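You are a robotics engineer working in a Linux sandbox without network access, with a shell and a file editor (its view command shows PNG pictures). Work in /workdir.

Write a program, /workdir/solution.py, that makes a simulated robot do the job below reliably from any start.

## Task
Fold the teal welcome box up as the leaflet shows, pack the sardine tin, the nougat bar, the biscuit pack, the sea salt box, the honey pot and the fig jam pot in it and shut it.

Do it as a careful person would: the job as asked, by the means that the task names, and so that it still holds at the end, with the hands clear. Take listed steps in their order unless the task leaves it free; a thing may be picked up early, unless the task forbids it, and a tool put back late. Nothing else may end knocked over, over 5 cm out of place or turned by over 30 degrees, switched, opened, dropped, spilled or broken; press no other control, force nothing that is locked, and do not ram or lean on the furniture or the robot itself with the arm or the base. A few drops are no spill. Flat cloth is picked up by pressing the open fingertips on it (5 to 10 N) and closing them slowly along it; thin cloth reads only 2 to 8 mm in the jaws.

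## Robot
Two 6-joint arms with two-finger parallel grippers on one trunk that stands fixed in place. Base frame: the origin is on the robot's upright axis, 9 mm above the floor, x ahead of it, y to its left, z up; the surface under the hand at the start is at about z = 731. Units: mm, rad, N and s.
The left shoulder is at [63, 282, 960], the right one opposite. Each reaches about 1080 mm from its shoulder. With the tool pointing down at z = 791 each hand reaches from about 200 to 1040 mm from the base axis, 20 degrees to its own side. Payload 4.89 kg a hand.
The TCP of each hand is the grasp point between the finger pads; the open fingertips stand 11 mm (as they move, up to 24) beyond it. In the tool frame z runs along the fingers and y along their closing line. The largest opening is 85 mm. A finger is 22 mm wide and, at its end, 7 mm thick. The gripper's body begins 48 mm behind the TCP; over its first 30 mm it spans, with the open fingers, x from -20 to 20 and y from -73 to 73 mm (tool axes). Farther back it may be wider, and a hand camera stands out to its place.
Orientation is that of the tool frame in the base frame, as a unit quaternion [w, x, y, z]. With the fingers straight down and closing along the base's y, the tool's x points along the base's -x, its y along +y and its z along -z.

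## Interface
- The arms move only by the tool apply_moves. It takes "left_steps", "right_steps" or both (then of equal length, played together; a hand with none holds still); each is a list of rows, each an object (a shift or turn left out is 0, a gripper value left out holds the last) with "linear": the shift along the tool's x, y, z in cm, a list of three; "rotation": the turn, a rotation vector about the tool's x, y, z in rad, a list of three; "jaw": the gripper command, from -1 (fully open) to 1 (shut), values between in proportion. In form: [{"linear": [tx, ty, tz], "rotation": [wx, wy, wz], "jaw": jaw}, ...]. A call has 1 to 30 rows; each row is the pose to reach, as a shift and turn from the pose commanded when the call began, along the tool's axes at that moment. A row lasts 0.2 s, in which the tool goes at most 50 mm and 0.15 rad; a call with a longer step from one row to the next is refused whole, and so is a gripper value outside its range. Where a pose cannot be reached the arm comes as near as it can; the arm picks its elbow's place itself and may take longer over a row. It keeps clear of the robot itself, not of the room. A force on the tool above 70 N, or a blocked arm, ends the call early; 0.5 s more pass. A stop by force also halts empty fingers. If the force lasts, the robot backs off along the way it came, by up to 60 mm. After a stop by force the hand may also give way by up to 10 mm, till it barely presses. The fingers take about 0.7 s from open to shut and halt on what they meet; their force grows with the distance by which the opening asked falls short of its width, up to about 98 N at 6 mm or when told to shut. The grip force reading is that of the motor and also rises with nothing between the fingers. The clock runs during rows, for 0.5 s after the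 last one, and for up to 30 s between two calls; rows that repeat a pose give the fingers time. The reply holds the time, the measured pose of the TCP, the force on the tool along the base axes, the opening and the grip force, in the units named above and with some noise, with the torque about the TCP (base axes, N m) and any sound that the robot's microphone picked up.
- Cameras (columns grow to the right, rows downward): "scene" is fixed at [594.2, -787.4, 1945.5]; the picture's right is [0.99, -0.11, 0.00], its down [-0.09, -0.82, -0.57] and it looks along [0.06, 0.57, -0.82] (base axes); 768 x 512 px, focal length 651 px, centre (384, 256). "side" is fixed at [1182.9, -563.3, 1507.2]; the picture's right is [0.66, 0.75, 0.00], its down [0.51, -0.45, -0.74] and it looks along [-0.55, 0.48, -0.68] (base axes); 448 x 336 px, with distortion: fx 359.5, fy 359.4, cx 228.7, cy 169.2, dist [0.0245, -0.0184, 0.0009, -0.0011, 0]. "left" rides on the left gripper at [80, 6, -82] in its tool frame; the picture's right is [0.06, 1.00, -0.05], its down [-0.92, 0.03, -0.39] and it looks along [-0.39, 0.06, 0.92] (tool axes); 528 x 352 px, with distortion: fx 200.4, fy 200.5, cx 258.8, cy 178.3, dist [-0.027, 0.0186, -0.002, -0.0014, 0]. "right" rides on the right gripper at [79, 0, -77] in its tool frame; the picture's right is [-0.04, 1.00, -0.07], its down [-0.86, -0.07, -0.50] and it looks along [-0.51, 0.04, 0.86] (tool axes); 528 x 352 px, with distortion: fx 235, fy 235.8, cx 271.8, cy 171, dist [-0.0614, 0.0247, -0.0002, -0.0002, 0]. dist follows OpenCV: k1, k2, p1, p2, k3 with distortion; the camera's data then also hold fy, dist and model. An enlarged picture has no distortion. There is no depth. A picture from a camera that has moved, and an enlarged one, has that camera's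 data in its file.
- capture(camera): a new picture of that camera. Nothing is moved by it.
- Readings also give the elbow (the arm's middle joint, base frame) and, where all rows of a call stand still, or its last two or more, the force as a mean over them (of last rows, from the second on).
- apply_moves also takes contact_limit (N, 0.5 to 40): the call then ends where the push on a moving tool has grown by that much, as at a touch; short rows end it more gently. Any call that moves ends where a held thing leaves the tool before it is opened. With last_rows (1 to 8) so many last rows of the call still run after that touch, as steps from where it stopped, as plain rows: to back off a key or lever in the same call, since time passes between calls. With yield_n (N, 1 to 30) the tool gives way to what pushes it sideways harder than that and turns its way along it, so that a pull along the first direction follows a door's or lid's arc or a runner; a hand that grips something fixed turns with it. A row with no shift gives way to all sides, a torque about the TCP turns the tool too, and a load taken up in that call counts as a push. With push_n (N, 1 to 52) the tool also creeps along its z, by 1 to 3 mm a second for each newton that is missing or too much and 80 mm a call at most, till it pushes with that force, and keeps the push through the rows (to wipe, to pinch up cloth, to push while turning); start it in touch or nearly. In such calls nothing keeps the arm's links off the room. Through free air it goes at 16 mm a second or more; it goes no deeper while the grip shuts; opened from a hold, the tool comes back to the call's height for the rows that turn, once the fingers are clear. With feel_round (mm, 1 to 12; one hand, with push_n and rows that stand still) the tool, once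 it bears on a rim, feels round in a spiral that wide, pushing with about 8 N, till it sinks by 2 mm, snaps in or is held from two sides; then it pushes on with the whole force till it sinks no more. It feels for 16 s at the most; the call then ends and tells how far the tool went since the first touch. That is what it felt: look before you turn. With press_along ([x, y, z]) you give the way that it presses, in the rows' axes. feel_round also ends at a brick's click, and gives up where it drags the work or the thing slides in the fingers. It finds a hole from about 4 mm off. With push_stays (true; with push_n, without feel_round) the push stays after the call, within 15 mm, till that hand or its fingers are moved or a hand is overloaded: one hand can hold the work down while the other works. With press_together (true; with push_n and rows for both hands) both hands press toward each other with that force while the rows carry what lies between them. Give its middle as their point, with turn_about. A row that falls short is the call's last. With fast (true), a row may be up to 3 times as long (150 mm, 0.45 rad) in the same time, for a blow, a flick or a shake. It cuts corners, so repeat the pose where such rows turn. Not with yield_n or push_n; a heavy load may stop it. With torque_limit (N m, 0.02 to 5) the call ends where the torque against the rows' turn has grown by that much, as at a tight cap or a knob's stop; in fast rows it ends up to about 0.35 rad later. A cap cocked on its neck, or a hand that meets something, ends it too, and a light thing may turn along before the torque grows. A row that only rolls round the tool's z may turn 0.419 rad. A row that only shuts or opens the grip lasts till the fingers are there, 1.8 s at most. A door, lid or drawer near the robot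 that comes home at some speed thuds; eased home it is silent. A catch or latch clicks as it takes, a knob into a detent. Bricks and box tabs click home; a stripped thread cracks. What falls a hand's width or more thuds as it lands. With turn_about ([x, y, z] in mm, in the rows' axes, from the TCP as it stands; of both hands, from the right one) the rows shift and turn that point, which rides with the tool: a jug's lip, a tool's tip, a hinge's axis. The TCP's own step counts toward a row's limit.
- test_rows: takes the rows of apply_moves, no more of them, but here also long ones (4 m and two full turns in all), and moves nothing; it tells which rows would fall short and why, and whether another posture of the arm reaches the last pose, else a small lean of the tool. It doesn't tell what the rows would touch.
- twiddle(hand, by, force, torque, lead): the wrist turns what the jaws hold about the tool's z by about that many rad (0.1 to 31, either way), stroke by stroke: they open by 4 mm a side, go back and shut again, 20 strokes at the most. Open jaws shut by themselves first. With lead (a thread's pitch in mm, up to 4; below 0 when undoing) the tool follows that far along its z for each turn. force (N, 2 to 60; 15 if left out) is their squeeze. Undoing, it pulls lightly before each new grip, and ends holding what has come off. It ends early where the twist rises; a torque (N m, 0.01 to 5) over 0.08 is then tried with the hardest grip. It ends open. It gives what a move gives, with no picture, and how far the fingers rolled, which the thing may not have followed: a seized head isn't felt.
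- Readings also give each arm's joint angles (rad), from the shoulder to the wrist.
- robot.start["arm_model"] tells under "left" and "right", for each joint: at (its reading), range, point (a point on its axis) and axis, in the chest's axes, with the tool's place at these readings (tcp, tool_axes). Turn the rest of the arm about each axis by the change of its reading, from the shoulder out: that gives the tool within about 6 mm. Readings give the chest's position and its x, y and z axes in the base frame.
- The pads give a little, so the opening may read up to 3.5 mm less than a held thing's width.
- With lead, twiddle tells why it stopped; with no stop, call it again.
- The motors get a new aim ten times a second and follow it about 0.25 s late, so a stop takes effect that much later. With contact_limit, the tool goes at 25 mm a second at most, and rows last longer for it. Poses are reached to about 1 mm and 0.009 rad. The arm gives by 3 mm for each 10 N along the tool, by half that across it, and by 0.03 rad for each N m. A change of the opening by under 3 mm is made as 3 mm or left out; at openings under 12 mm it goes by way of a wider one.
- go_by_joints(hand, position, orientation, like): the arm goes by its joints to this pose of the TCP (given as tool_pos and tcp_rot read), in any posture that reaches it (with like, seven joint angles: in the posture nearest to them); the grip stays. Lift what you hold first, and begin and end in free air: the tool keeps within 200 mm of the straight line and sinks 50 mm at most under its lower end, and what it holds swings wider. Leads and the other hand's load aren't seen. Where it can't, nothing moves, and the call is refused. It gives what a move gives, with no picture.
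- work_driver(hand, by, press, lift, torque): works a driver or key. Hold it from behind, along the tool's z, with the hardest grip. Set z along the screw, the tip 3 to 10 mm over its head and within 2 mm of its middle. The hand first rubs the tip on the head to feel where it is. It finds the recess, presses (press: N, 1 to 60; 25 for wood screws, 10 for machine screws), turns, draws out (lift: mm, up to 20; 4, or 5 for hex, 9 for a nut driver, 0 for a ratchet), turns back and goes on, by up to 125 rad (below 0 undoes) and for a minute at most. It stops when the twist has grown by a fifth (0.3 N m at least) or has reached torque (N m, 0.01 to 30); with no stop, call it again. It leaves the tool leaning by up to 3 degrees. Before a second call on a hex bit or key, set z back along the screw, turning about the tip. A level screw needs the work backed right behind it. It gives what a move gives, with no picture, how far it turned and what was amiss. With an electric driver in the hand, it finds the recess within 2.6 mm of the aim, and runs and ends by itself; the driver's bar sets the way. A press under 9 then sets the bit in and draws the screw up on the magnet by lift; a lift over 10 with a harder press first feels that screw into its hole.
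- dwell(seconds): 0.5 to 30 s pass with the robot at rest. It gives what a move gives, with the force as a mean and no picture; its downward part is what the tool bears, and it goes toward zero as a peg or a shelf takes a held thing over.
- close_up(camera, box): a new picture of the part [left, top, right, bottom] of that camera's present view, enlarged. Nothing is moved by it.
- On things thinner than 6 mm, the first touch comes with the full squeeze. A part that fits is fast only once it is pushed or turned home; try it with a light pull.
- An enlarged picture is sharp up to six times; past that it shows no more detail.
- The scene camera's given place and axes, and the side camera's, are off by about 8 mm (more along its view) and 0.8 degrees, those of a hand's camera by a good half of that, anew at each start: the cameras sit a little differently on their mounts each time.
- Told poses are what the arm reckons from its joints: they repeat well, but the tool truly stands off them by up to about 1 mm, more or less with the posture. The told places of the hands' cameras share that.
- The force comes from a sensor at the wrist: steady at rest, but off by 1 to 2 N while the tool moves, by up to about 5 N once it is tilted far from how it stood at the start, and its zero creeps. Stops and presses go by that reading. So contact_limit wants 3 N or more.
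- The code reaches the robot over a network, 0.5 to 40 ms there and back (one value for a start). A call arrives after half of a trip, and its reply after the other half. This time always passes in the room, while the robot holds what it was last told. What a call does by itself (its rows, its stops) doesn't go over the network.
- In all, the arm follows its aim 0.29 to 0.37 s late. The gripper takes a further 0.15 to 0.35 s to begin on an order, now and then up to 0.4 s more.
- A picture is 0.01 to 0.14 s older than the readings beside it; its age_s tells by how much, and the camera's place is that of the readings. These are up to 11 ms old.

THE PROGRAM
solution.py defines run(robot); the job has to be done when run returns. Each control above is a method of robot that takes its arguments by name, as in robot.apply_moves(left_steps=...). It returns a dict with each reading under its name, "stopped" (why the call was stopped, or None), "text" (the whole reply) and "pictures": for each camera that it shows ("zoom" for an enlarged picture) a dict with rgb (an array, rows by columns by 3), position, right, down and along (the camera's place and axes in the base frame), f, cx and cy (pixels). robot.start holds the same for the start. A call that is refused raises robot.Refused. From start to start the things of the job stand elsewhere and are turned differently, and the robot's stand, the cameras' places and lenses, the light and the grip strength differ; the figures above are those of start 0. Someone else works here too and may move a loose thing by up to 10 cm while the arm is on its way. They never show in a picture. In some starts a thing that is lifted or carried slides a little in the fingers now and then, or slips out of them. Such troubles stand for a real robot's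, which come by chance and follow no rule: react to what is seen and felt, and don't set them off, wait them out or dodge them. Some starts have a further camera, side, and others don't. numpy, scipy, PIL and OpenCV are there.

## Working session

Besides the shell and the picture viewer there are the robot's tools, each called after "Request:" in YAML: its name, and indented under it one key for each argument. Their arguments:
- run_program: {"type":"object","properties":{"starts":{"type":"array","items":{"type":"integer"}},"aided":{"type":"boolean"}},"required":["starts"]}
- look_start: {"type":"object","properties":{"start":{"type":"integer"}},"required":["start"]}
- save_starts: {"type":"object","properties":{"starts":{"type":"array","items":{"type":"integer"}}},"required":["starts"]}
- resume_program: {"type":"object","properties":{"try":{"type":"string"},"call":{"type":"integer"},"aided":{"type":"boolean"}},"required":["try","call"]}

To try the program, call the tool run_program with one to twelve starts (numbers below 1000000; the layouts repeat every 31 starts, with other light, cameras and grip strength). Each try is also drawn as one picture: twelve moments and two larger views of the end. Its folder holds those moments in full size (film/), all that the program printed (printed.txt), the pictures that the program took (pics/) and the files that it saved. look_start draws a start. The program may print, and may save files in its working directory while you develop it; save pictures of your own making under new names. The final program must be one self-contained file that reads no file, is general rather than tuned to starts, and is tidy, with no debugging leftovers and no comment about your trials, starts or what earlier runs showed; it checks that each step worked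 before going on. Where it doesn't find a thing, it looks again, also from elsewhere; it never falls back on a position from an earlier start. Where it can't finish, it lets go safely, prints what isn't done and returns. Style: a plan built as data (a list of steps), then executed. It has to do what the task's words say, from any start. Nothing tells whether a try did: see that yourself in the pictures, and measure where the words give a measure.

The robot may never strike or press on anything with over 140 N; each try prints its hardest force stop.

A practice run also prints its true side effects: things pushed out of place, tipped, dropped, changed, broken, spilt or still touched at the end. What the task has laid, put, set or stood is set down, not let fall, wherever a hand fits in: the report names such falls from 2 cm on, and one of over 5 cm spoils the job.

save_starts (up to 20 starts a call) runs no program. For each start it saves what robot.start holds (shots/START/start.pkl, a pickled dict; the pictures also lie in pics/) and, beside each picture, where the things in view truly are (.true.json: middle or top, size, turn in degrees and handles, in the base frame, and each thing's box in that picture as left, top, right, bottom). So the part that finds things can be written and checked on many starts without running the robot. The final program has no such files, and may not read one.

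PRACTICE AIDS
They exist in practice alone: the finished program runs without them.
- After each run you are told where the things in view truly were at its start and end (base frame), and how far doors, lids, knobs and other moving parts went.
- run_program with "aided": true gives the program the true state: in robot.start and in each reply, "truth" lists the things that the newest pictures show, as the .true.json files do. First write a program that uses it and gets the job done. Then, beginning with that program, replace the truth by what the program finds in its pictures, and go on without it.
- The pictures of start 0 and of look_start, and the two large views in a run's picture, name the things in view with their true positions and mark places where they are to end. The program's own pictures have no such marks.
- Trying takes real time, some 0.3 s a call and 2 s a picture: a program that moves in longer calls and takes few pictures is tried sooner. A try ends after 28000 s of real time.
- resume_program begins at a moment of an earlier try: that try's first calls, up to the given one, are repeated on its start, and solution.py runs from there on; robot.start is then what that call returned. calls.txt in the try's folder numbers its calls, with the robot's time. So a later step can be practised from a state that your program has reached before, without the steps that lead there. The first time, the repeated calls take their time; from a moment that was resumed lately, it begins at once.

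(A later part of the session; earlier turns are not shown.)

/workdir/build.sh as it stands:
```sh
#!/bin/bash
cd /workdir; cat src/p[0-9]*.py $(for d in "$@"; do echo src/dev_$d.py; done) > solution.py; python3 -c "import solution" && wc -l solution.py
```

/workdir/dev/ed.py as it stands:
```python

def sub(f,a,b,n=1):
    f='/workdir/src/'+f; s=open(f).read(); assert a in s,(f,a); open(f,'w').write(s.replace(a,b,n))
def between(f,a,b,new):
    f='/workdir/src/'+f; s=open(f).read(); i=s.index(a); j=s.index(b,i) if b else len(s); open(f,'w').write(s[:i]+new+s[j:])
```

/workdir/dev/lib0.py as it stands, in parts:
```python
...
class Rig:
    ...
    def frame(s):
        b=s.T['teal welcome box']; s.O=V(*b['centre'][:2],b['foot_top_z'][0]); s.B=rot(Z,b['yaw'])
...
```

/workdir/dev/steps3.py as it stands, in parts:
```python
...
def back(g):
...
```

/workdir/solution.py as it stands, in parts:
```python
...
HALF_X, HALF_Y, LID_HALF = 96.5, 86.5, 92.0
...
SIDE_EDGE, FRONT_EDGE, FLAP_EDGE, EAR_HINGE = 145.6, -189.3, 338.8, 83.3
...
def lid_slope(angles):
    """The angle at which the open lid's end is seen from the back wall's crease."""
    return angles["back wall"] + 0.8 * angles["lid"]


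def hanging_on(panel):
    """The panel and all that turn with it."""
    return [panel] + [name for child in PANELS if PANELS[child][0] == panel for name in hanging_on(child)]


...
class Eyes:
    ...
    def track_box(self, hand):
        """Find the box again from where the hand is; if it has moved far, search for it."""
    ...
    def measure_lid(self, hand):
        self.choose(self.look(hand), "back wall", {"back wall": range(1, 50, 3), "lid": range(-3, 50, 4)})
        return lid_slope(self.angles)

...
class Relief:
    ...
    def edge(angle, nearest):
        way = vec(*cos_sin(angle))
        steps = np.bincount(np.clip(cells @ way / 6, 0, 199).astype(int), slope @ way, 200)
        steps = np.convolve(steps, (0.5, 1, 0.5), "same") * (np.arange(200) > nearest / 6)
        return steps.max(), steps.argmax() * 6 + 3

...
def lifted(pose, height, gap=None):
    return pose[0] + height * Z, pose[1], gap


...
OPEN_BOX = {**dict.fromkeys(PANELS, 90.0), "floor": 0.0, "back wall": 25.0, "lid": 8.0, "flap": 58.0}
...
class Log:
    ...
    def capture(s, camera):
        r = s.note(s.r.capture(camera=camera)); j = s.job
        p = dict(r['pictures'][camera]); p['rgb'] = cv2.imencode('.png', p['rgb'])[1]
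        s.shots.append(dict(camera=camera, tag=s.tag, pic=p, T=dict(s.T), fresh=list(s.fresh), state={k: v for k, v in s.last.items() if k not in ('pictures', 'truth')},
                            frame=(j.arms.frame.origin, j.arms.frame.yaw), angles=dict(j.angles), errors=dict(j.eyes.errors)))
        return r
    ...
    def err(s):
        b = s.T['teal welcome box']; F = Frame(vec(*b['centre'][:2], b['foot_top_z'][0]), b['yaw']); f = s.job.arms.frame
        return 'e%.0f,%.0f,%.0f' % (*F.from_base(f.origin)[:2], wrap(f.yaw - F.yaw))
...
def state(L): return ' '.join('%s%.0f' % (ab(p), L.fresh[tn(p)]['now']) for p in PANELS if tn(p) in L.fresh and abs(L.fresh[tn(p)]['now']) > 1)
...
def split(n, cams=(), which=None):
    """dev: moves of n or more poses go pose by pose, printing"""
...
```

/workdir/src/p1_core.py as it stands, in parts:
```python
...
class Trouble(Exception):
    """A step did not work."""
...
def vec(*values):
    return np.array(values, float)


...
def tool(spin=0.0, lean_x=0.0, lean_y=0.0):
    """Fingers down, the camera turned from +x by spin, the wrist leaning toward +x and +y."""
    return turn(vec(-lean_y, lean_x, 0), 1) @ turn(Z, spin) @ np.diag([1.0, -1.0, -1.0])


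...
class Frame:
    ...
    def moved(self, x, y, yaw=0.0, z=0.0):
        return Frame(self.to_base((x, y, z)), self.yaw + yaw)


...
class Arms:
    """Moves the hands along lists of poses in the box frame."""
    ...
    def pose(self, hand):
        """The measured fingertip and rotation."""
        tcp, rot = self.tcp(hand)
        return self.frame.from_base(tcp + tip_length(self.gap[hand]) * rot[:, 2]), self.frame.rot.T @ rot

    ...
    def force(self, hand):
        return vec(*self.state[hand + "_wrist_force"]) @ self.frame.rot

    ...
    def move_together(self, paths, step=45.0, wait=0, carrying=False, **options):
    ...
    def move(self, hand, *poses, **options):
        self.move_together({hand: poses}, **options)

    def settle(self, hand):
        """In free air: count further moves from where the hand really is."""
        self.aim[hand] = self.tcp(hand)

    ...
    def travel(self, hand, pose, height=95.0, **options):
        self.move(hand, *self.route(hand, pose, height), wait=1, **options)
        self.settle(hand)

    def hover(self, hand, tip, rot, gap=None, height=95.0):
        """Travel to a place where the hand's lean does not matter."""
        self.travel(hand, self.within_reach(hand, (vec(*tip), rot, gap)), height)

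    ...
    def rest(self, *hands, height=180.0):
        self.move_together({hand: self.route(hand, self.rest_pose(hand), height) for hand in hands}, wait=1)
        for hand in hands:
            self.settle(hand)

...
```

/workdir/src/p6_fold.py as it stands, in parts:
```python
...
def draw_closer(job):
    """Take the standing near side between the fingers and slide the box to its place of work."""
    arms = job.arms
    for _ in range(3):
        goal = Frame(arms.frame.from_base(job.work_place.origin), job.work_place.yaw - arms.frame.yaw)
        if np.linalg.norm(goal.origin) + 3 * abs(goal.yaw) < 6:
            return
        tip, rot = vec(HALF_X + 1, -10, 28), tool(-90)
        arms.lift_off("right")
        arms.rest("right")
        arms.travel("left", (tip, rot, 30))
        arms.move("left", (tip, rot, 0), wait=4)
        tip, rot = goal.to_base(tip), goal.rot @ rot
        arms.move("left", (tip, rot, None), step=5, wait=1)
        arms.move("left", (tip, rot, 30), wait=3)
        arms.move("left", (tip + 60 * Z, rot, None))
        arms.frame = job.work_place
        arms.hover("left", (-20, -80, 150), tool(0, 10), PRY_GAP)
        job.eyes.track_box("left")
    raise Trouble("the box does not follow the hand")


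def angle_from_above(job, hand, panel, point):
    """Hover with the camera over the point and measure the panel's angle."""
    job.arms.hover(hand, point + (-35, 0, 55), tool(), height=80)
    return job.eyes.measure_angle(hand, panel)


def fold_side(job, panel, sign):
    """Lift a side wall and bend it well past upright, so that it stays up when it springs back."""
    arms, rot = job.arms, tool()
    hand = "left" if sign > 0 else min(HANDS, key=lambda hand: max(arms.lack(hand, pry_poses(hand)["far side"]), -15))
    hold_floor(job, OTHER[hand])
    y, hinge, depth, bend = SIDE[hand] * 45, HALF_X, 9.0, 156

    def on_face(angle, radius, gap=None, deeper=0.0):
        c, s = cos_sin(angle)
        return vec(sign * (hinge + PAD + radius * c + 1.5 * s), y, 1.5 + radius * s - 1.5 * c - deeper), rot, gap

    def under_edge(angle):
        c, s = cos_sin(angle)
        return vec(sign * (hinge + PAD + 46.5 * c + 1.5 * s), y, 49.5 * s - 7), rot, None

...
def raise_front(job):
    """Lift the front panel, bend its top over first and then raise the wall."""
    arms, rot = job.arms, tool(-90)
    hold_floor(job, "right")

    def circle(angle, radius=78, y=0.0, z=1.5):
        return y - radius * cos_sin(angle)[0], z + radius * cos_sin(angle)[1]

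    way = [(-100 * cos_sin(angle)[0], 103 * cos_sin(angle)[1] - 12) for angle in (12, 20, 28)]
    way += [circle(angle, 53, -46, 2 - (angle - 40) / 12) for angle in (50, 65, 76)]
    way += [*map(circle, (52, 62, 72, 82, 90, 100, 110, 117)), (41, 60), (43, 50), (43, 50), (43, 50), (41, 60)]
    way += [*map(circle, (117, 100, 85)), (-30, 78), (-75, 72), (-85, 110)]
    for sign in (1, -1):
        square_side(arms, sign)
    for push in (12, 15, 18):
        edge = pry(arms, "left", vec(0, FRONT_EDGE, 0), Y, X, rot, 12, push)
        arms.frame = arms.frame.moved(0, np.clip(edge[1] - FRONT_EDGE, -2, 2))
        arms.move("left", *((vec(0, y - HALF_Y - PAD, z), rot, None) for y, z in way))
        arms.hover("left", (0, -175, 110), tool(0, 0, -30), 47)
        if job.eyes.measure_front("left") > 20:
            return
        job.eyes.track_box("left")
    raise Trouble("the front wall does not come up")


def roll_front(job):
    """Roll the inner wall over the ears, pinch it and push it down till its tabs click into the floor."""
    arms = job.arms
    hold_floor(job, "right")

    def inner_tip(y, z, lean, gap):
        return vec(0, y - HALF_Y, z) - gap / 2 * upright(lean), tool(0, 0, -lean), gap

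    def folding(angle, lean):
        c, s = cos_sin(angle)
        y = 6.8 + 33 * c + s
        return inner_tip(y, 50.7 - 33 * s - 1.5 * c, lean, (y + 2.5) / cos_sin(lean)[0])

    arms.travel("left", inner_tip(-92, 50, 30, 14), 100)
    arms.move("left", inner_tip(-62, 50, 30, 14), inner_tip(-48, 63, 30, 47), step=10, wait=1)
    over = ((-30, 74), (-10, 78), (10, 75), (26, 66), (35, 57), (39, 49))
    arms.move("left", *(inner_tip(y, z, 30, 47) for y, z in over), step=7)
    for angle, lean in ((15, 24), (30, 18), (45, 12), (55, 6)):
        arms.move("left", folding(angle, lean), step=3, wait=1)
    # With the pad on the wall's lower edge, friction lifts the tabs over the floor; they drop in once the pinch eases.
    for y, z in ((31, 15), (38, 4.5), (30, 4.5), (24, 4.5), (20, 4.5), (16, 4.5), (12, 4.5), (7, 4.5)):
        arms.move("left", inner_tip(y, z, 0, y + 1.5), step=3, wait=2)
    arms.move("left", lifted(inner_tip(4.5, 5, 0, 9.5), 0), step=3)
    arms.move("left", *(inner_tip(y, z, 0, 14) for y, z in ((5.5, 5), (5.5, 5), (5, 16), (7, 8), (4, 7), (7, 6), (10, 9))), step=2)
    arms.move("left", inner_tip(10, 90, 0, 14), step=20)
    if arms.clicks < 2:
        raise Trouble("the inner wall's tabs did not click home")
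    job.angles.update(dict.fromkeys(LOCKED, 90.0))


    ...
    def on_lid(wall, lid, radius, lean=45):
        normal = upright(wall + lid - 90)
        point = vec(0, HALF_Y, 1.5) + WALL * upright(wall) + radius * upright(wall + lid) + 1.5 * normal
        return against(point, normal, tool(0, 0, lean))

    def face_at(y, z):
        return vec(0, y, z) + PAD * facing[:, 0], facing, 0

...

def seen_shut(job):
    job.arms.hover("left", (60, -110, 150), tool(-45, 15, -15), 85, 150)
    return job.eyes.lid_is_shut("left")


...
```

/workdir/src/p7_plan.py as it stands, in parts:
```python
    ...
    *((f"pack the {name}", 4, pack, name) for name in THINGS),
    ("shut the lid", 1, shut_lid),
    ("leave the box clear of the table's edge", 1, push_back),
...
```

```bash
cd /workdir && cut -c1-200 runs/052_start19/full.txt | tail -45; ls runs/052_start19 runs/052_start19/film; cat runs/052_start19/calls.txt | tail -5
```

```text
STEP roll_front  after call 120
  c122 t245 l [  -0.3 -174.4  109.6] e [-0.3 -0.3 -0.5] F [-2.6 -2.   0.8] w46.8/0 FW44 WT31 IW9 FS87 FBE-30 NS87 NBE-33
  c123 t246 l [  -0.2 -184.7   98.9] e [-0.2 -0.1 -1.1] F [-2.5 -1.5  0.4] w14.0/0 FW44 WT31 IW9 FS87 FBE-30 NS87 NBE-33
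  c124 t248 l [  -0.4 -184.8   45.8] e [-0.4 -0.3 -0.7] F [-2.1 -1.6  1.1] w14.0/0 FW44 WT31 IW9 FS87 FBE-30 NS87 NBE-33
  c125 t249 l [   0.2 -155.1   46.1] e [ 0.2 -0.5 -0.4] F [-2.8 -2.   0.8] w14.0/0 FW44 WT31 IW9 FS87 FFE84 NS87 NFE85
  c126 t250 l [  -0.1 -155.    50.9] e [-0.1 -0.1 -0.3] F [-2.2 -2.2  0.2] w46.8/0 FW44 WT31 IW9 FS87 FFE84 NS87 NFE85
  c127 t252 l [   0.6 -136.8   62. ] e [ 0.6  0.1 -0.2] F [-2.6 -2.4  0.6] w46.8/0 FW58 WT31 IW9 FS86 FFE85 NS87 NFE86
  c128 t253 l [   0.4 -117.2   66.2] e [ 0.4 -0.4 -0. ] F [-2.  -2.8  1.1] w46.8/0 FW70 WT34 IW9 FS86 FFE87 NS86 NFE87
  c129 t254 l [ -0.  -97.5  63.6] e [-0.  -0.6  0.4] F [-2.7 -3.7  1.2] w46.8/0 FW82 WT40 IW10 FS86 FFE88 NS86 NFE89
  c130 t256 l [  0.  -82.   55.2] e [ 0.  -1.1  0.9] F [-3.3 -3.7  3.1] w46.8/0 FW91 WT49 IW14 FS86 FFE93 NS86 NFE92
  c131 t257 l [  0.1 -72.6  47.6] e [ 0.1 -0.8  2.3] F [-3.1 -3.8  5.3] w47.6/1 FW91 WT61 IW20 FS86 FFE93 NS87 NFE93
  c132 t258 l [ -0.2 -68.2  40.2] e [-0.2 -0.4  2.9] F [-0.9 -2.8  6.7] w48.0/2 FW91 WT72 IW25 FS87 FFE94 NS88 NFE93
  c133 t259 l [ -0.6 -68.2  34.8] e [-0.6  0.1  3.3] F [-1.6 -1.7  5.2] w45.6/2 FW91 WT84 IW26 FS88 FFE94 NS89 NFE94
  c134 t261 l [ -0.8 -69.1  29.1] e [-0.8  0.7  2.4] F [-3.2 -0.5  4.6] w40.8/2 FW91 WT90 IW28 FS89 FFE94 NS89 NFE93
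  c136 t263 l [  0.1 -71.5  24.1] e [0.1 0.8 1.3] F [0.  1.6 4.3] w34.1/2 FW89 WT97 IW36 FS90 FFE90 NS90 NFE90
  c137 t265 l [ -0.3 -73.9  23. ] e [-0.3  0.5  1.8] F [0.5 1.6 3.7] w29.2/2 FW88 WT97 IW45 FS90 FFE90 NS90 NFE90
  c138 t266 l [ -0.5 -72.1  17.3] e [-0.5 -0.3  2.3] F [-0.7 -1.1  4. ] w33.1/2 FW89 WT97 IW48 FS90 FFE90 NS90 NFE90
  c139 t268 l [ -0.5 -68.8   5. ] e [-0.5 -0.5  0.5] F [ 0.  -0.3  1. ] w40.4/2 FW88 WT96 IW43 FS90 FFE90 NS90 NFE90
  c140 t270 l [ -0.3 -72.6   4.4] e [-0.3 -0.4 -0.1] F [ 0.2 -1.3  0.1] w31.2/4 FW89 WT97 IW56 FS90 FFE90 NS90 NFE90
  c141 t271 l [ -0.6 -75.1   3.9] e [-0.6  0.1 -0.6] F [ 0.6  1.7 -0.2] w26.4/7 FW89 WT96 IW63 FS90 FFE90 NS90 NFE90
  c142 t273 l [ -0.5 -75.7   3.9] e [-0.5  1.6 -0.6] F [-2.   5.4 -0.6] w25.2/22 FW89 WT93 IW68 FS90 FFE90 NS90 NFE90
  c143 t275 l [ -0.2 -76.4   4.1] e [-0.2  2.8 -0.4] F [-2.2  6.  -0.2] w22.8/29 FW89 WT86 IW78 FS90 FFE90 NS90 NFE90
  c144 t276 l [ -0.3 -78.7   4.1] e [-0.3  2.5 -0.4] F [-2.4  4.5 -0.5] w18.9/34 FW89 WT78 IW91 FS90 FFE90 NS90 NFE90
  c145 t278 l [ -0.3 -83.3   4.5] e [-0.3  0.5  0. ] F [-2.   1.7 -0.3] w9.2/3 FW90 WT74 IW106 FS90 FFE90 NS90 NFE90
  c147 t281 l [ -0.3 -83.6   4.4] e [-0.3  3.2 -0.6] F [-1.   7.7 -0.9] w9.2/4 FW90 WT75 IW105 FS90 FFE90 NS90 NFE90
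  c148 t283 l [  0.3 -86.3   4.7] e [ 0.3  1.7 -0.3] F [ 1.   5.6 -0.3] w14.4/3 FW90 WT77 IW103 FS90 FFE90 NS90 NFE90
  c149 t284 l [  0.3 -86.2   4.7] e [ 0.3  1.8 -0.3] F [ 1.1  5.8 -0.2] w14.4/3 FW90 WT77 IW103 FS90 FFE90 NS90 NFE90
  c150 t285 l [  0.3 -86.4  14.1] e [ 0.3  2.1 -1.9] F [-0.6  5.7 -3.6] w14.4/3 FW90 WT78 IW103 FS90 FFE90 NS90 NFE90
  c151 t287 l [  0.3 -86.2   8.8] e [0.3 0.3 0.8] F [-1.1  1.6  1.6] w14.4/2 FW90 WT79 IW102 FS90 FFE90 NS90 NFE90
  c152 t288 l [  0.2 -86.6   8.3] e [0.2 2.9 1.3] F [0.7 7.5 2.1] w14.8/4 FW90 WT79 IW101 FS90 FFE90 NS90 NFE90
  c153 t289 l [ -0.3 -86.3   7.2] e [-0.3  0.2  1.2] F [-0.6  2.4  1.8] w14.4/2 FW90 WT80 IW101 FS90 FFE90 NS90 NFE90
  c154 t290 l [  0.4 -84.1   9. ] e [ 0.4 -0.6 -0. ] F [-0.1 -0.6 -0.6] w14.0/0 FW90 WT80 IW99 FS90 FFE90 NS90 NFE90
  c155 t292 l [  0.8 -84.2  90.4] e [ 0.8 -0.7  0.4] F [-1.2 -0.6 -0.5] w14.0/0 FW90 WT80 IW99 FS90 FFE90 NS90 NFE90
c120 t292 roll_front   | FW90 WT80 IW99 FS90 FFE90 NS90 NFE90 e1,-0,-0
  c157 t294 r [ 1.9 50.9 76.3] e [  2.    0.  -26.6] F [-0.9  0.5 -0.7] w0.0/47 FW90 WT80 IW99 FS90 FFE90 NS90 NFE90
  c158 t299 l [ 351.5 -297.9  349.8] e [-1.2 -1.7 -0.2] F [ 0.1 -0.4 -0.6] w0.0/50 
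  c158 t299 r [ -2.  419.9 350.3] e [ 0.7 -0.5  0.3] F [-0.4  0.4 -0.2] w0.0/47 
runs/052_start19:
calls.txt
film
film.png
full.txt
log.pkl
pics
printed.txt
solution.py
st120.pkl

runs/052_start19/film:
00_244s.png
01_244s.png
02_244s.png
03_258s.png
04_258s.png
05_271s.png
06_271s.png
07_287s.png
08_287s.png
09_292s.png
10_292s.png
11_299s.png
154 290.4 s apply_moves
155 292.1 s apply_moves
156 292.1 s capture
157 293.8 s apply_moves
158 298.8 s apply_moves
```

```bash
cd /workdir && grep -n "STEP shut_lid" -A40 runs/043_start10/full.txt | cut -c1-220 | head -40; grep -n "STEP shut_lid" -A40 runs/046_start13/full.txt | cut -c1-260 | sed 's/FW8. WT9. IW.. //; s/FS90 FFE90//; s/NS90 NFE90//' | head -40
```

```text
333:STEP shut_lid  after call 392
334-  c393 t755 l [-30.5 -90.4 169.7] e [-0.5 -0.4 -0.3] F [-0.5 -0.3  1.8] w0.0
335-  c395 t759 l [   0.9 -136.3   83.5] e [ 0.9 -0.4 -0.4] F [ 0.2 -0.7  1.4] w0.0
336-  c396 t763 r [ -1.2 348.8  29.2] e [-1.2  0.4 -0.1] F [0.  0.  2.1] w0.0
337-  c397 t764 r [ -0.3 284.8  18.1] e [-0.3  0.5  0.1] F [0.1 0.9 1.8] w0.0
338-  c399 t772 r [-0.1  7.5 85.5] e [-0.1 -0.3 -0.3] F [-0.2 -0.1  3.2] w0.0
339-  c400 t776 l [ -1.  -83.6  61.5] e [-1.   0.4  0.6] F [ 0.9 -1.3  1.7] w0.0
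340-  c401 t778 r [ 0.   0.9 64.9] e [ 0.   0.3 -0.7] F [-0.4  1.8  3.3] w0.0
341-  c401 t778 l [ -0.9 -86.3  55.4] e [-0.9  0.7  0.5] F [-0.3 -0.7  0.9] w0.0
342-  c402 t780 l [  -0.9 -105.6   56.3] e [-0.9  0.4  0.4] F [ 0.1 -0.1  1.3] w0.0
343-  c403 t782 l [ -1.4 -55.  100.5] e [-1.4 -0.   0.5] F [ 0.5 -0.5  0.6] w0.0
344-  c404 t783 l [ -0.1 -54.5  74.1] e [-0.1  0.5  0.1] F [-0.7 -0.3  0.5] w0.0
345-  c405 t784 l [  0.1 -55.1  66.6] e [ 0.1 -0.1  0.6] F [-0.1 -1.4  2. ] w0.0
346-  c406 t785 l [  0.1 -55.   58.4] e [0.1 0.  0.4] F [ 0.1 -0.7  1.6] w0.0
347-  c407 t786 l [  0.2 -55.2  52.3] e [ 0.2 -0.2 -0.2] F [-0.3 -1.4  1.8] w0.0
348-  c408 t789 l [   0.6 -259.8  219.2] e [ 0.6  0.2 -0.8] F [ 0.1 -0.4  0.4] w0.0
349-  c408 t789 r [ -0.  259.3 220.3] e [-0.  -0.7  0.3] F [-0.3  0.2  1. ] w0.0
350-  c409 t792 r [141.7 476.3 350.6] e [ 0.3 -1.   0.6] F [-0.3 -0.2 -0.2] w0.0
351-  c410 t795 l [  60.1 -110.   150. ] e [ 0.1 -0.  -0. ] F [-0.5 -0.3  3.2] w85.1
352-c392 t795 shut_lid  lid=98/93 flap=90/87 | FW89 WT90 IW89 lid93 flap87 NS89 NFE90 nearW88 e-1,-2,1
353-  c413 t798 l [ 146.  -322.7  349.6] e [ 0.5  0.1 -0.4] F [-0.1 -0.4  2.1] w0.0
354-  c413 t798 r [140.9 476.8 350.7] e [-0.5 -0.5  0.7] F [ 0.2 -0.6 -0.7] w0.0
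337:STEP shut_lid  after call 436
338-  c437 t787 r [189.2 392.  350.1] e [-0.8 -0.5  0.1] F [ 1.   1.  -0.7] w0.0
339-  c438 t790 l [-29.4 -90.9 170.1] e [ 0.6 -0.9  0.1] F [-0.2  0.6  0.1] w0.0
340-  c440 t794 l [  -0.3 -135.2   84.2] e [-0.3  0.7  0.3] F [0.2 0.7 0.3] w0.0
341-  c441 t797 r [ -0.3 339.7  80.6] e [-0.3 -0.5  0.9] F [0.2 1.7 0.6] w0.0
342-  c442 t798 r [ -0.3 275.1  54.6] e [-0.3  0.2 -0.6] F [-0.2  1.4  0.6] w0.0
343-  c443 t805 r [ -1.6  14.4 165.7] e [-1.6  6.6 79.9] F [1.6 0.9 5.4] w0.0 stops so far: 1, the hardest at 88 N stopped in row 29 (right hand): the force on the tool passed its limit at 88 N (the readings are from after the stop); the commanded pose is now 
344-c436 t805 shut_lid   | FW90 WT84 IW95 lid77 flap97 FFE90 farW90 NFE90 e-1,-0,-0
345-  c445 t809 l [  39.9 -392.2  349.7] e [-0.6 -0.4 -0.3] F [0.2 1.3 0.2] w0.0 stops so far: 1, the hardest at 88 N
346-  c445 t809 r [188.9 395.8 348. ] e [-0.3  1.5 -2. ] F [ 0.9  1.  -0.6] w0.0 stops so far: 1, the hardest at 88 N
```

```bash
cd /workdir && grep -n "STEP pack" -A22 runs/046_start13/full.txt | cut -c1-110 | head -150
```

```text
187:STEP pack sardine tin after call 217
188-  c218 t433 l [  35.6 -394.5  350.2] e [-1.6  0.1  0.2] F [-0.1  1.1  0.4] w0.0
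189-  c219 t437 r [-236.8  351.5  173.8] e [-0.8 -0.7 -1. ] F [ 1.   1.7 -1. ] w84.8
190-  c221 t439 r [-236.8  351.3  174.7] e [-0.  -0.2 -0.1] F [ 1.   2.6 -1. ] w84.8
191-  c223 t443 r [-282.6  353.5   63.4] e [ 0.3 -0.6 -0.4] F [ 0.8  1.7 -1. ] w72.1
192-  c225 t444 r [-286.2  355.3   29.4] e [-0.3  0.3  0.6] F [ 1.   2.4 -0.9] w72.1
193-  c226 t445 r [-286.2  354.9    9.5] e [-0.3 -0.1  0.7] F [ 0.7  1.9 -1.3] w72.1
194-  c227 t447 r [-286.1  355.3    8.7] e [-0.2  0.3 -0. ] F [ 0.6  2.  -1.8] w48.8
195-  c228 t448 r [-286.3  355.6   28.6] e [-0.4  0.6 -0.1] F [ 0.9  1.9 -1.9] w48.8
196-  c229 t451 r [-210.5  416.5   63.9] e [-0.7  0.4  0.2] F [ 0.5  2.2 -2.4] w48.8
197-  c230 t454 r [-210.   415.9    8.6] e [-0.1 -0.3  0.9] F [ 0.5  2.4 -0.2] w48.8
198-  c231 t456 r [-209.4  415.8    7.6] e [ 0.6 -0.1 -1. ] F [ 1.3  2.4 -1.1] w54.1
199-  c232 t457 r [-209.5  415.8   61.8] e [ 0.4 -0.  -0.9] F [ 0.9  2.5 -1.8] w54.1
200-  c233 t460 r [-192.   414.6  179. ] e [-0.6  0.6 -0.9] F [ 0.5  1.1 -0.7] w85.2
201-  c235 t463 l [  37.1 -394.8  349.4] e [-0.1 -0.2 -0.6] F [0.2 0.5 0.3] w0.0
202-  c235 t463 r [190.  388.6 349.9] e [ 0.3 -2.1 -0.1] F [-0.   1.4 -0.9] w0.0
203-  c239 t468 r [-188.5  413.5  181. ] e [-1.1  1.3  1.1] F [ 1.2  1.3 -0.7] w84.8
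204-  c241 t471 l [  37.1 -395.1  349.8] e [-0.1 -0.5 -0.2] F [0.2 0.9 0.4] w0.0
205-  c241 t471 r [190.6 391.8 349.6] e [ 0.9  1.  -0.4] F [ 0.4  1.4 -1.3] w0.0
206-  c245 t476 r [-186.9  413.3  178.3] e [ 0.7  1.3 -1.6] F [ 0.8  1.2 -0.7] w85.2
207-  c247 t479 l [  37.5 -393.3  351.3] e [0.3 1.3 1.3] F [-0.5  0.7  0. ] w0.0
208-  c247 t479 r [190.5 389.9 348. ] e [ 0.8 -0.9 -2. ] F [ 0.6  1.3 -1. ] w0.0
209-  c251 t484 r [-187.5  412.4  179.9] e [0.1 0.6 0. ] F [ 0.9  1.6 -0.7] w84.8
--
253:STEP pack nougat bar after call 330
254-  c331 t598 l [ -99.5 -240.1  180.3] e [-0.4 -0.4  0.2] F [0.4 0.2 0.5] w84.8
255-  c333 t602 l [ -86.  -245.4   64.6] e [ 0.6 -0.4  0.9] F [0.  0.2 0.1] w58.8
256-  c335 t603 l [ -86.6 -243.9   28.6] e [-0.1  0.5 -0.1] F [0.3 0.3 0.5] w58.8
257-  c336 t605 l [ -86.8 -243.9    8.3] e [-0.3  0.5 -0.4] F [0.4 0.2 0. ] w58.8
258-  c337 t607 l [ -86.9 -244.6    8.6] e [-0.4 -0.2 -0.1] F [ 0.1  0.4 -0.4] w36.7
259-  c338 t608 l [ -87.  -244.5    8.3] e [-0.5 -0.2 -0.4] F [-0.1  0.6 -0.4] w34.0
260-  c339 t610 l [ -86.9 -244.3    8.7] e [-0.4  0.  -0. ] F [-0.2  0.2 -0.1] w33.2
261-  c340 t611 l [ -86.6 -244.5   28.4] e [-0.2 -0.1 -0.3] F [ 0.1  0.6 -1.1] w33.2
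262-  c341 t616 l [-23.1  60.7  68.4] e [ 0.9 -0.1  1.7] F [-0.1  0.4 -0.6] w33.2
263-  c345 t618 l [-23.8  60.4  66.7] e [ 0.2 -0.4 -0. ] F [-0.4  0.3 -0.5] w33.2
264-  c346 t621 l [-24.2  60.9  11.1] e [-0.2  0.1  0.4] F [0.3 0.5 0.1] w33.2
265-  c347 t623 l [-24.   60.9  10.9] e [ 0.2 -0.  -0.1] F [ 0.6 -0.2 -0.2] w38.8
266-  c348 t624 l [-24.5  60.6  65.6] e [-0.2 -0.3 -0.1] F [-0.1  0.2 -0.3] w38.8
267-  c349 t627 l [ -9.5   7.8 182.8] e [-0.3 -0.6 -0.3] F [ 0.1  0.6 -0.1] w85.2
268-c330 t627 pack nougat bar  | [-24  60   3] y0 t0 e-2,-1,0
269:STEP pack biscuit pack after call 351
270-  c352 t631 l [  36.8 -393.4  349.8] e [-0.  -0.1 -0.2] F [-0.3  0.9  0.2] w0.0
271-  c353 t634 r [ 14.3 493.1 180.3] e [-1.   0.1  0.2] F [ 1.1  0.2 -0.3] w84.8
272-  c355 t638 r [ 27.4 490.8  67. ] e [ 0.3  0.2 -0.1] F [ 0.3 -0.1  0.2] w70.0
273-  c357 t639 r [ 26.6 491.   32.6] e [-0.5 -0.1  0.5] F [0.5 0.1 0.3] w70.0
274-  c358 t641 r [ 27.1 491.   12.4] e [ 0.  -0.1  0.3] F [0.1 0.5 0.3] w70.0
275-  c359 t642 r [ 26.8 491.   12.3] e [-0.3 -0.2  0.2] F [0.5 0.4 0.1] w46.8
276-  c360 t644 r [ 26.7 491.   11.7] e [-0.4 -0.1 -0.4] F [ 0.4  0.6 -0.6] w44.0
277-  c361 t646 r [ 26.7 491.   12. ] e [-0.4 -0.1 -0.1] F [ 0.3  0.5 -0.1] w43.2
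278-  c362 t647 r [ 26.8 491.   32.4] e [-0.3 -0.1  0.3] F [ 1.   0.2 -1.1] w43.2
279-  c363 t654 r [ 48.  -31.6  69. ] e [-0.5 -0.2 -1.1] F [ 0.4  0.6 -0.3] w43.2
280-  c365 t655 r [ 48.3 -30.9  69.9] e [-0.1  0.5 -0.2] F [ 0.3  0.3 -0.4] w43.2
281-  c366 t658 r [ 48.  -31.2  14.5] e [-0.4  0.2  0.4] F [0.  0.2 1.3] w43.2
282-  c367 t660 r [ 48.1 -31.1  13.8] e [ 0.   0.1 -0.7] F [0.2 0.3 0.5] w48.5
283-  c368 t661 r [ 48.4 -31.   68.5] e [ 0.3  0.1 -0.6] F [-0.1  0.2 -0.8] w48.5
284-  c369 t665 r [188.1 391.9 350.9] e [-2.4  0.2  0.9] F [ 0.3  1.4 -0.9] w0.0
285-  c370 t669 l [ -7.8   9.1 184. ] e [1.3 0.7 0.9] F [ 0.   0.6 -0.2] w84.8
286-c351 t669 pack biscuit pack  | [ 48 -32   3] y0 t0 e-0,-1,0
287:STEP pack sea salt box after call 372
288-  c373 t673 l [  35.7 -393.3  350. ] e [-0.3 -0.2 -0. ] F [ 0.1  0.9 -0.1] w0.0
289-  c374 t676 r [-181.1  301.1  181.6] e [-1.  -1.3  1. ] F [ 0.4  0.9 -0.3] w85.2
290-  c376 t681 r [-182.6  302.9   68.9] e [0.2 0.5 0. ] F [0.2 0.6 0.2] w66.5
291-  c378 t685 r [-180.6  302.   181.4] e [ 0.6 -0.4  0.8] F [ 0.2  0.6 -0.8] w85.2
292-  c380 t695 r [-135.1  229.3   80.2] e [-0.   0.  -0.4] F [ 0.1 -0.6  0.5] w62.4
293-  c382 t696 r [-134.1  230.1   45.1] e [ 0.5  0.2 -0.5] F [-0.1 -0.4  0.3] w62.4
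294-  c383 t698 r [-134.3  230.3   25.3] e [ 0.4  0.4 -0.3] F [ 0.3 -0.4  0.4] w62.4
295-  c384 t699 r [-134.2  229.6   25.3] e [ 0.5 -0.3 -0.3] F [ 0.  -0.9  0.1] w45.2
296-  c385 t700 r [-134.6  229.8   45.4] e [ 0.1 -0.1 -0.2] F [ 0.5 -0.6 -1. ] w45.2
297-  c387 t709 r [54.9 38.5 84.6] e [0.4 0.5 1. ] F [ 0.5  0.6 -0.9] w44.9
298-  c389 t710 r [54.6 37.9 83.6] e [ 0.1 -0.1 -0. ] F [ 0.7  1.2 -0.6] w44.9
299-  c390 t714 r [54.9 37.8 27.7] e [ 0.4 -0.2  0.1] F [ 0.5  1.1 -0.1] w42.3
300-  c391 t715 r [54.9 37.7 27.8] e [ 0.  -0.1  0.1] F [0.5 0.8 0. ] w50.3
301-  c392 t716 r [54.4 38.2 82.4] e [-0.5  0.4 -0.3] F [ 0.4  0.3 -0.8] w50.3
302-  c393 t720 r [190.2 390.7 350.3] e [-0.6 -0.3  0.3] F [ 0.7  0.9 -1. ] w0.0
303-  c394 t724 l [ -8.4   8.8 182.8] e [ 0.7  0.4 -0.3] F [-0.1  0.   0.3] w85.2
304-c372 t724 pack sea salt box  | [55 38  3] y-5 t0 e-0,-1,0
305:STEP pack honey pot after call 396
306-  c397 t728 l [ -82.3 -372.4  180.2] e [ 0.3 -0.9  0.1] F [-0.1  0.4 -0.2] w85.2
307-  c399 t731 l [ -69.1 -374.5   73.1] e [ 0.8  0.1 -0.3] F [-0.1  0.3  0. ] w69.2
308-  c401 t732 l [ -70.6 -375.3   38.8] e [-0.9 -0.5  0.4] F [-0.1 -0.1  0.1] w69.2
309-  c402 t734 l [ -70.5 -375.    18.4] e [-0.8 -0.3 -0. ] F [-0.2  0.1  0.3] w69.2
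310-  c403 t735 l [ -70.1 -374.    18.7] e [-0.3  0.7  0.3] F [ 0.   0.1 -0.2] w47.3
311-  c404 t736 l [ -69.6 -374.    18.6] e [0.1 0.7 0.2] F [ 0.1  0.3 -0.8] w45.2
312-  c405 t738 l [ -69.6 -374.    18. ] e [ 0.1  0.7 -0.4] F [-0.1  0.  -0.1] w45.2
313-  c406 t740 l [ -70.  -375.2   38.9] e [-0.2 -0.4  0.5] F [-0.1  0.2 -1. ] w45.2
314-  c407 t745 l [-54.   17.9  76.1] e [ 1.   0.3 -0.3] F [-0.2  0.1  0.2] w45.2
315-  c409 t746 l [-54.8  17.8  76.3] e [ 0.2  0.2 -0.1] F [ 0.2  0.5 -0.5] w45.2
316-  c410 t750 l [-55.4  17.4  20.9] e [-0.4 -0.2  0.5] F [0.2 0.9 1.4] w45.2
317-  c411 t751 l [-55.3  17.4  20.5] e [ 0.1 -0.  -0.4] F [-0.3  0.7 -0.1] w50.8
318-  c412 t752 l [-55.2  17.4  74.9] e [ 0.2  0.  -0.6] F [0.  0.1 0. ] w50.8
319-  c413 t755 l [ -8.9   8.  182.3] e [ 0.2 -0.4 -0.8] F [-0.2  0.6 -0.1] w85.2
320-c396 t755 pack honey pot  | [-55  17   3] y17 t0 e-1,-1,-0
321:STEP pack fig jam pot after call 415
322-  c416 t759 l [   4.3 -333.   179.4] e [-0.   0.4 -0.7] F [ 0.1  1.1 -0.3] w85.2
323-  c418 t762 l [  16.5 -337.2   78.9] e [ 0.2 -0.1  0.2] F [-0.   0.3  0.1] w72.4
324-  c420 t763 l [  16.  -337.1   44.1] e [-0.3  0.2  0.4] F [-0.2  0.4  0.3] w72.4
325-  c421 t764 l [  16.4 -337.3   23.5] e [ 0.   0.  -0.2] F [-0.2  0.1  0.2] w72.4
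326-  c422 t766 l [  16.3 -337.3   23.6] e [-0.1  0.  -0.1] F [-0.2 -0.1  0. ] w50.3
327-  c423 t767 l [  16.3 -337.3   23. ] e [-0.1  0.  -0.7] F [-0.3  0.5 -0.1] w47.3
328-  c424 t769 l [  16.1 -337.2   23.8] e [-0.3  0.1  0.1] F [ 0.4  0.3 -0.3] w44.9
329-  c425 t770 l [  16.1 -337.2   43.5] e [-0.2  0.1 -0.2] F [-0.4  0.8 -0.9] w44.9
330-  c426 t775 l [ 3.3 17.5 81.6] e [ 0.3 -0.1 -0.1] F [ 0.2  0.9 -0.4] w44.9
331-  c430 t777 l [ 3.  17.9 81.4] e [ 0.   0.3 -0.3] F [-0.1  0.6 -0.5] w44.9
332-  c431 t780 l [ 2.8 18.  26.7] e [-0.2  0.4  1. ] F [0.4 0.9 1.7] w44.9
333-  c432 t782 l [ 2.7 17.8 26.5] e [-0.1 -0.2 -0.2] F [0.3 0.5 2.8] w50.0
334-  c433 t783 l [ 2.8 17.7 79.9] e [ 0.  -0.4 -0.8] F [-0.7  0.1 -0.7] w50.0
335-  c434 t786 l [ -9.5   8.7 182.2] e [-0.4  0.3 -0.9] F [-0.1  0.3  0.2] w85.2
336-c415 t786 pack fig jam pot  | [ 3 17  3] y12 t0 e-1,-1,-0
337-STEP shut_lid  after call 436
338-  c437 t787 r [189.2 392.  350.1] e [-0.8 -0.5  0.1] F [ 1.   1.  -0.7] w0.0
339-  c438 t790 l [-29.4 -90.9 170.1] e [ 0.6 -0.9  0.1] F [-0.2  0.6  0.1] w0.0
340-  c440 t794 l [  -0.3 -135.2   84.2] e [-0.3  0.7  0.3] F [0.2 0.7 0.3] w0.0
341-  c441 t797 r [ -0.3 339.7  80.6] e [-0.3 -0.5  0.9] F [0.2 1.7 0.6] w0.0
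342-  c442 t798 r [ -0.3 275.1  54.6] e [-0.3  0.2 -0.6] F [-0.2  1.4  0.6] w0.0
343-  c443 t805 r [ -1.6  14.4 165.7] e [-1.6  6.6 79.9] F [1.6 0.9 5.4] w0.0 stops so far: 1, the hardest at 
```

```bash
cd /workdir && cat > /tmp/e1.py <<'EOF'
exec(open('/workdir/dev/ed.py').read())
F='src/p6_fold.py'
between(F, '''    arms.move("left", lifted(inner_tip(4.5, 5, 0, 9.5), 0), step=3)''', '''    if arms.clicks < 2:''',
'''    arms.move("left", inner_tip(10, 5, 0, 14), wait=2)
    arms.travel("left", inner_tip(10, 60, 0, 0), 65)
    for z in (46, 43, 40, 37):
        if arms.clicks < 2:
            arms.move("left", inner_tip(10, z, 0, 0), step=3, wait=1)
    arms.move("left", inner_tip(10, 90, 0, 0), step=20)
''')
between(F, '''    for _ in range(3):
        arms.rest("right")
        arms.hover("left", (-30, -90, 170)''', '''def seen_shut''',
'''    arms.rest("right")
    arms.hover("left", (-30, -90, 170), tool(0, 10), 0, 170)
    job.angles.update({panel: OPEN_BOX[panel] for panel in hanging_on("back wall")})
    job.eyes.measure_lid("left")
    job.eyes.track_box("left")
    arms.travel("left", face_at(-HALF_Y - 12, 25), 120)
    arms.move("left", face_at(-HALF_Y - 3, 25), step=8)
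    low = min(lid_slope(job.angles) - 8, 18)
    arms.travel("right", on_lid(low, 3, 215, 40), 200)
    arms.move("right", on_lid(low, 3, 150, 60), step=20)
    # The back wall is pushed upright first; after that the finger only slides outward, so that it does not drag it back.
    way = (35, 3, 150, 55), (55, 3, 150, 55), (75, 3, 150, 58), (84, 0, 110, 58), (88, 0, 30, 55), (88, 0, 30, 55)
    arms.move("right", *(on_lid(*point) for point in way), step=15)
    arms.move_gently("right", *(on_lid(89, *point) for point in ((10, 45), (25, 60), (40, 70))))
    arms.move("left", face_at(-125, 25), face_at(-125, 85), step=20)
    arms.move_gently("right", on_lid(89, 55, 78), on_lid(89, 70, 83))
    arms.move("left", *map(on_flap, (50, 60, 70, 80, 90, 100)), face_at(-73, 62), step=5)
    arms.move_together({"right": [on_lid(89, 76, 83), on_lid(89, 80, 84), on_lid(89, 85, 85)],
                        "left": [face_at(-73, 56), face_at(-74, 56), face_at(-76, 56)]}, step=2.5)
    arms.move("left", face_at(-95, 57), step=8)
    arms.travel("left", (vec(0, -58, 100), tool(-90), 0), 105)
    free = arms.force("left")
    for z in (74, 66, 58, 52.5):
        arms.move("left", (vec(0, -58, z), tool(-90), 0), step=6)
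        if (arms.force("left") - free)[2] > 6:
            break
    arms.move("right", (arms.pose("right")[0] + (0, 90, 70), tool(0, 0, 30), 0), step=25)
    arms.rest("right")
    if not seen_shut(job):
        raise Trouble("the lid does not stay shut")


''')
sub(F, '''        arms.frame = arms.frame.moved(0, np.clip(edge[1] - FRONT_EDGE, -2, 2))
''', '''        arms.frame = arms.frame.moved(0, np.clip(edge[1] - FRONT_EDGE, -2, 2))
        job.angles.update({"front wall": 42.0, "wall top": 33.0})
''')
sub('src/p7_plan.py', '("shut the lid", 1, shut_lid)', '("shut the lid", 3, shut_lid)')
sub('src/p1_core.py', '''    def settle(self, hand):''', '''    def move_gently(self, hand, *poses):
        self.move(hand, *poses, step=5, contact_limit=15)
        if self.state["stopped"]:
            raise Trouble("the card has caught on something")

    def settle(self, hand):''')
EOF
python3 /tmp/e1.py && cat dev/ed.py && ./build.sh log b x && cat >> solution.py <<'EOF'
RESUME=('046_start13',436); STEPS=2
PLAN=[(a,1,globals()[f.__name__],*r) for a,_,f,*r in PLAN]
_mt2 = Arms.move_together
def mt2(s, paths, *a, **k):
    try: _mt2(s, paths, *a, **k)
    finally:
        if 'right' in paths and s.pose('right')[0][2] < 200:
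            s.robot.capture('scene'); print(s.pose('right')[0], s.force('right'), state(s.robot), s.robot.err())
Arms.move_together = mt2
EOF
```

```text
Traceback (most recent call last):
  File "/tmp/e1.py", line 3, in <module>
    between(F, '''    arms.move("left", lifted(inner_tip(4.5, 5, 0, 9.5), 0), step=3)''', '''    if arms.clicks < 2:''',
    ~~~~~~~^^^^^^^^^^^^^^^^^^^^^^^^^^^^^^^^^^^^^^^^^^^^^^^^^^^^^^^^^^^^^^^^^^^^^^^^^^^^^^^^^^^^^^^^^^^^^^^^^^^^^^^^^^^^^
  File "<string>", line 5, in between
FileNotFoundError: [Errno 2] No such file or directory: '/workdir/src/src/p6_fold.py'
```

```bash
cd /workdir && cat dev/ed.py; sed -i "s#'src/#'#g" /tmp/e1.py; python3 /tmp/e1.py && ./build.sh log b x && cat >> solution.py <<'EOF'
RESUME=('046_start13',436); STEPS=2
PLAN=[(a,1,globals()[f.__name__],*r) for a,_,f,*r in PLAN]
_mt2 = Arms.move_together
def mt2(s, paths, *a, **k):
    try: _mt2(s, paths, *a, **k)
    finally:
        if 'right' in paths and s.pose('right')[0][2] < 200:
            s.robot.capture('scene'); print(s.pose('right')[0], s.force('right'), state(s.robot), s.robot.err())
Arms.move_together = mt2
EOF
grep -n "def seen_shut" -B6 -A3 src/p6_fold.py;  grep -n "clicks < 2" -B4 -A3 src/p6_fold.py
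```

```text
def sub(f,a,b,n=1):
    f='/workdir/src/'+f; s=open(f).read(); assert a in s,(f,a); open(f,'w').write(s.replace(a,b,n))
def between(f,a,b,new):
    f='/workdir/src/'+f; s=open(f).read(); i=s.index(a); j=s.index(b,i) if b else len(s); open(f,'w').write(s[:i]+new+s[j:])
1916 solution.py
406-    arms.move("right", (arms.pose("right")[0] + (0, 90, 70), tool(0, 0, 30), 0), step=25)
407-    arms.rest("right")
408-    if not seen_shut(job):
409-        raise Trouble("the lid does not stay shut")
410-
411-
412:def seen_shut(job):
413-    job.arms.hover("left", (60, -110, 150), tool(-45, 15, -15), 85, 150)
414-    return job.eyes.lid_is_shut("left")
415-
217-        arms.move("left", inner_tip(y, z, 0, y + 1.5), step=3, wait=2)
218-    arms.move("left", inner_tip(10, 5, 0, 14), wait=2)
219-    arms.travel("left", inner_tip(10, 60, 0, 0), 65)
220-    for z in (46, 43, 40, 37):
221:        if arms.clicks < 2:
222-            arms.move("left", inner_tip(10, z, 0, 0), step=3, wait=1)
223-    arms.move("left", inner_tip(10, 90, 0, 0), step=20)
224:    if arms.clicks < 2:
225-        raise Trouble("the inner wall's tabs did not click home")
226-    job.angles.update(dict.fromkeys(LOCKED, 90.0))
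227-
```

```bash
cd /workdir && cat > /tmp/e1.py <<'EOF'
exec(open('/workdir/dev/ed.py').read())
F='p6_fold.py'
sub(F, '''    arms.hover("left", (-30, -90, 170), tool(0, 10), 0, 170)
    job.angles.update({panel: OPEN_BOX[panel] for panel in hanging_on("back wall")})
    job.eyes.measure_lid("left")
    job.eyes.track_box("left")
''', '''    if lid_slope(job.angles) < 90:
        arms.hover("left", (-30, -90, 170), tool(0, 10), 0, 170)
        job.eyes.track_box("left")
''')
EOF
python3 /tmp/e1.py; cat > /tmp/tail.py <<'EOF'
RESUME=('046_start13',436); STEPS=2
PLAN=[(a,1,globals()[f.__name__],*r) for a,_,f,*r in PLAN]
_mt2 = Arms.move_together
def mt2(s, paths, *a, **k):
    try: _mt2(s, paths, *a, **k)
    finally:
        if 'right' in paths and s.pose('right')[0][2] < 200:
            s.robot.capture('right'); T = dict(s.robot.fresh); s.robot.capture('left'); s.robot.fresh.update(T); print(s.pose('right')[0], s.force('right'), *[a for a in state(s.robot).split() if a.startswith(('BW','lid','flap'))], s.robot.err())
Arms.move_together = mt2
EOF
./build.sh log b x && cat /tmp/tail.py >> solution.py
```

```text
1915 solution.py
```

Request:
resume_program:
  try: "046_start13"
  call: 436
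  aided: true

```text
start 13: the program ran to its end; ended at 814 s after 19 calls; force stops 0; side effects: none; picture: runs/053_start13/film.png
truly, at the start (base frame, mm): teal welcome box middle [711.0, 33.0, 740.0], turned -177.0 degrees; sardine tin middle [1054.0, -274.0, 750.0], turned 179.0 degrees; teal welcome box inside top [712.0, 31.0, 741.0], turned -177.0 degrees; nougat bar middle [750.0, 278.0, 749.0], turned 88.0 degrees; biscuit pack middle [780.0, -466.0, 753.0], turned 120.0 degrees; sea salt box middle [948.0, -241.0, 756.0], turned -77.0 degrees; honey pot middle [706.0, 401.0, 758.0], turned 107.0 degrees; fig jam pot middle [630.0, 349.0, 758.0], turned -138.0 degrees; teal welcome box inner wall middle [702.0, 199.0, 740.0], turned to -0.0 degrees (shut 90.0, open 0.0); teal welcome box wall top middle [704.0, 172.0, 740.0], turned to -0.0 degrees (shut 90.0, open 0.0); teal welcome box front wall middle [705.0, 144.0, 740.0], turned to -0.0 degrees (shut 90.0, open 0.0); teal welcome box right front ear middle [584.0, 139.0, 740.0], turned to -0.0 degrees (shut 90.0, open 0.0); teal welcome box left front ear middle [826.0, 152.0, 740.0], turned to -0.0 degrees (shut 90.0, open 0.0); teal welcome box right side middle [590.0, 26.0, 740.0], turned to -0.0 degrees (shut 90.0, open 0.0); tennis ball middle [895.0, 422.0, 775.0], turned -29.0 degrees; teal welcome box left side middle [832.0, 40.0, 740.0], turned to 0.0 degrees (shut 90.0, open 0.0)
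truly, at the end (base frame, mm): teal welcome box middle [710.0, 25.0, 740.0], turned -169.0 degrees; sardine tin middle [745.0, 71.0, 753.0], turned -170.0 degrees; teal welcome box inside top [710.0, 24.0, 741.0], turned -169.0 degrees; nougat bar middle [746.0, -23.0, 752.0], turned -167.0 degrees; biscuit pack middle [657.0, 48.0, 756.0], turned -170.0 degrees; sea salt box middle [663.0, -21.0, 759.0], turned 96.0 degrees; honey pot middle [768.0, 23.0, 761.0], turned 28.0 degrees; fig jam pot middle [711.0, 10.0, 761.0], turned -157.0 degrees; teal welcome box lid flap middle [753.0, -200.0, 902.0], turned to 57.6 degrees (shut 90.0, open 0.0); teal welcome box right lid wing middle [650.0, -161.0, 834.0], turned to 84.2 degrees (shut 90.0, open 0.0); teal welcome box lid middle [744.0, -156.0, 820.0], turned to 30.9 degrees (shut 90.0, open 0.0); teal welcome box wall top middle [695.0, 107.0, 789.0], turned to 83.7 degrees (shut 90.0, open 0.0)
truly, parts that move: teal welcome box inner wall turns from 90 (shut) to 0 (open) degrees: -0 at the start, -0 to 106.2 on the way, 95.4 at the end; teal welcome box wall top turns from 90 (shut) to 0 (open) degrees: -0 at the start, -0 to 98.5 on the way, 83.7 at the end; teal welcome box front wall turns from 90 (shut) to 0 (open) degrees: -0 at the start, -0 to 90.7 on the way, 89.5 at the end; teal welcome box right front ear turns from 90 (shut) to 0 (open) degrees: -0 at the start, -69 to 97.7 on the way, 89.8 at the end; teal welcome box left front ear turns from 90 (shut) to 0 (open) degrees: -0 at the start, -56.6 to 98.3 on the way, 89.8 at the end; teal welcome box right side turns from 90 (shut) to 0 (open) degrees: -0 at the start, -0 to 158.8 on the way, 88.8 at the end; teal welcome box left side turns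 from 90 (shut) to 0 (open) degrees: 0 at the start, 0 to 155.2 on the way, 88.8 at the end; teal welcome box lid flap turns from 90 (shut) to 0 (open) degrees: 0 at the start, -6.4 to 116.2 on the way, 57.6 at the end
[  0.2 339.2  80. ] [-0.   0.9  0.9] flap58 e-2,-2,-0
[ -0.1 275.5  54.9] [0.2 1.5 0.1] lid15 flap58 e-2,-2,-0
[-1.6 98.8 77.7] [ 0.9  9.1 14.8] BW48 lid70 e-1,2,-0
[ -1.3  61.2 104.3] [0.5 1.8 0.4] BW69 lid58 e-2,3,-0
c436 t809 shut_lid   | FW90 WT84 IW95 BW69 lid58 FFE90 farW89 NFE90 e-2,3,-0
Stopped: the card has caught on something. Not done: shut the lid; leave the box clear of the table's edge.
```

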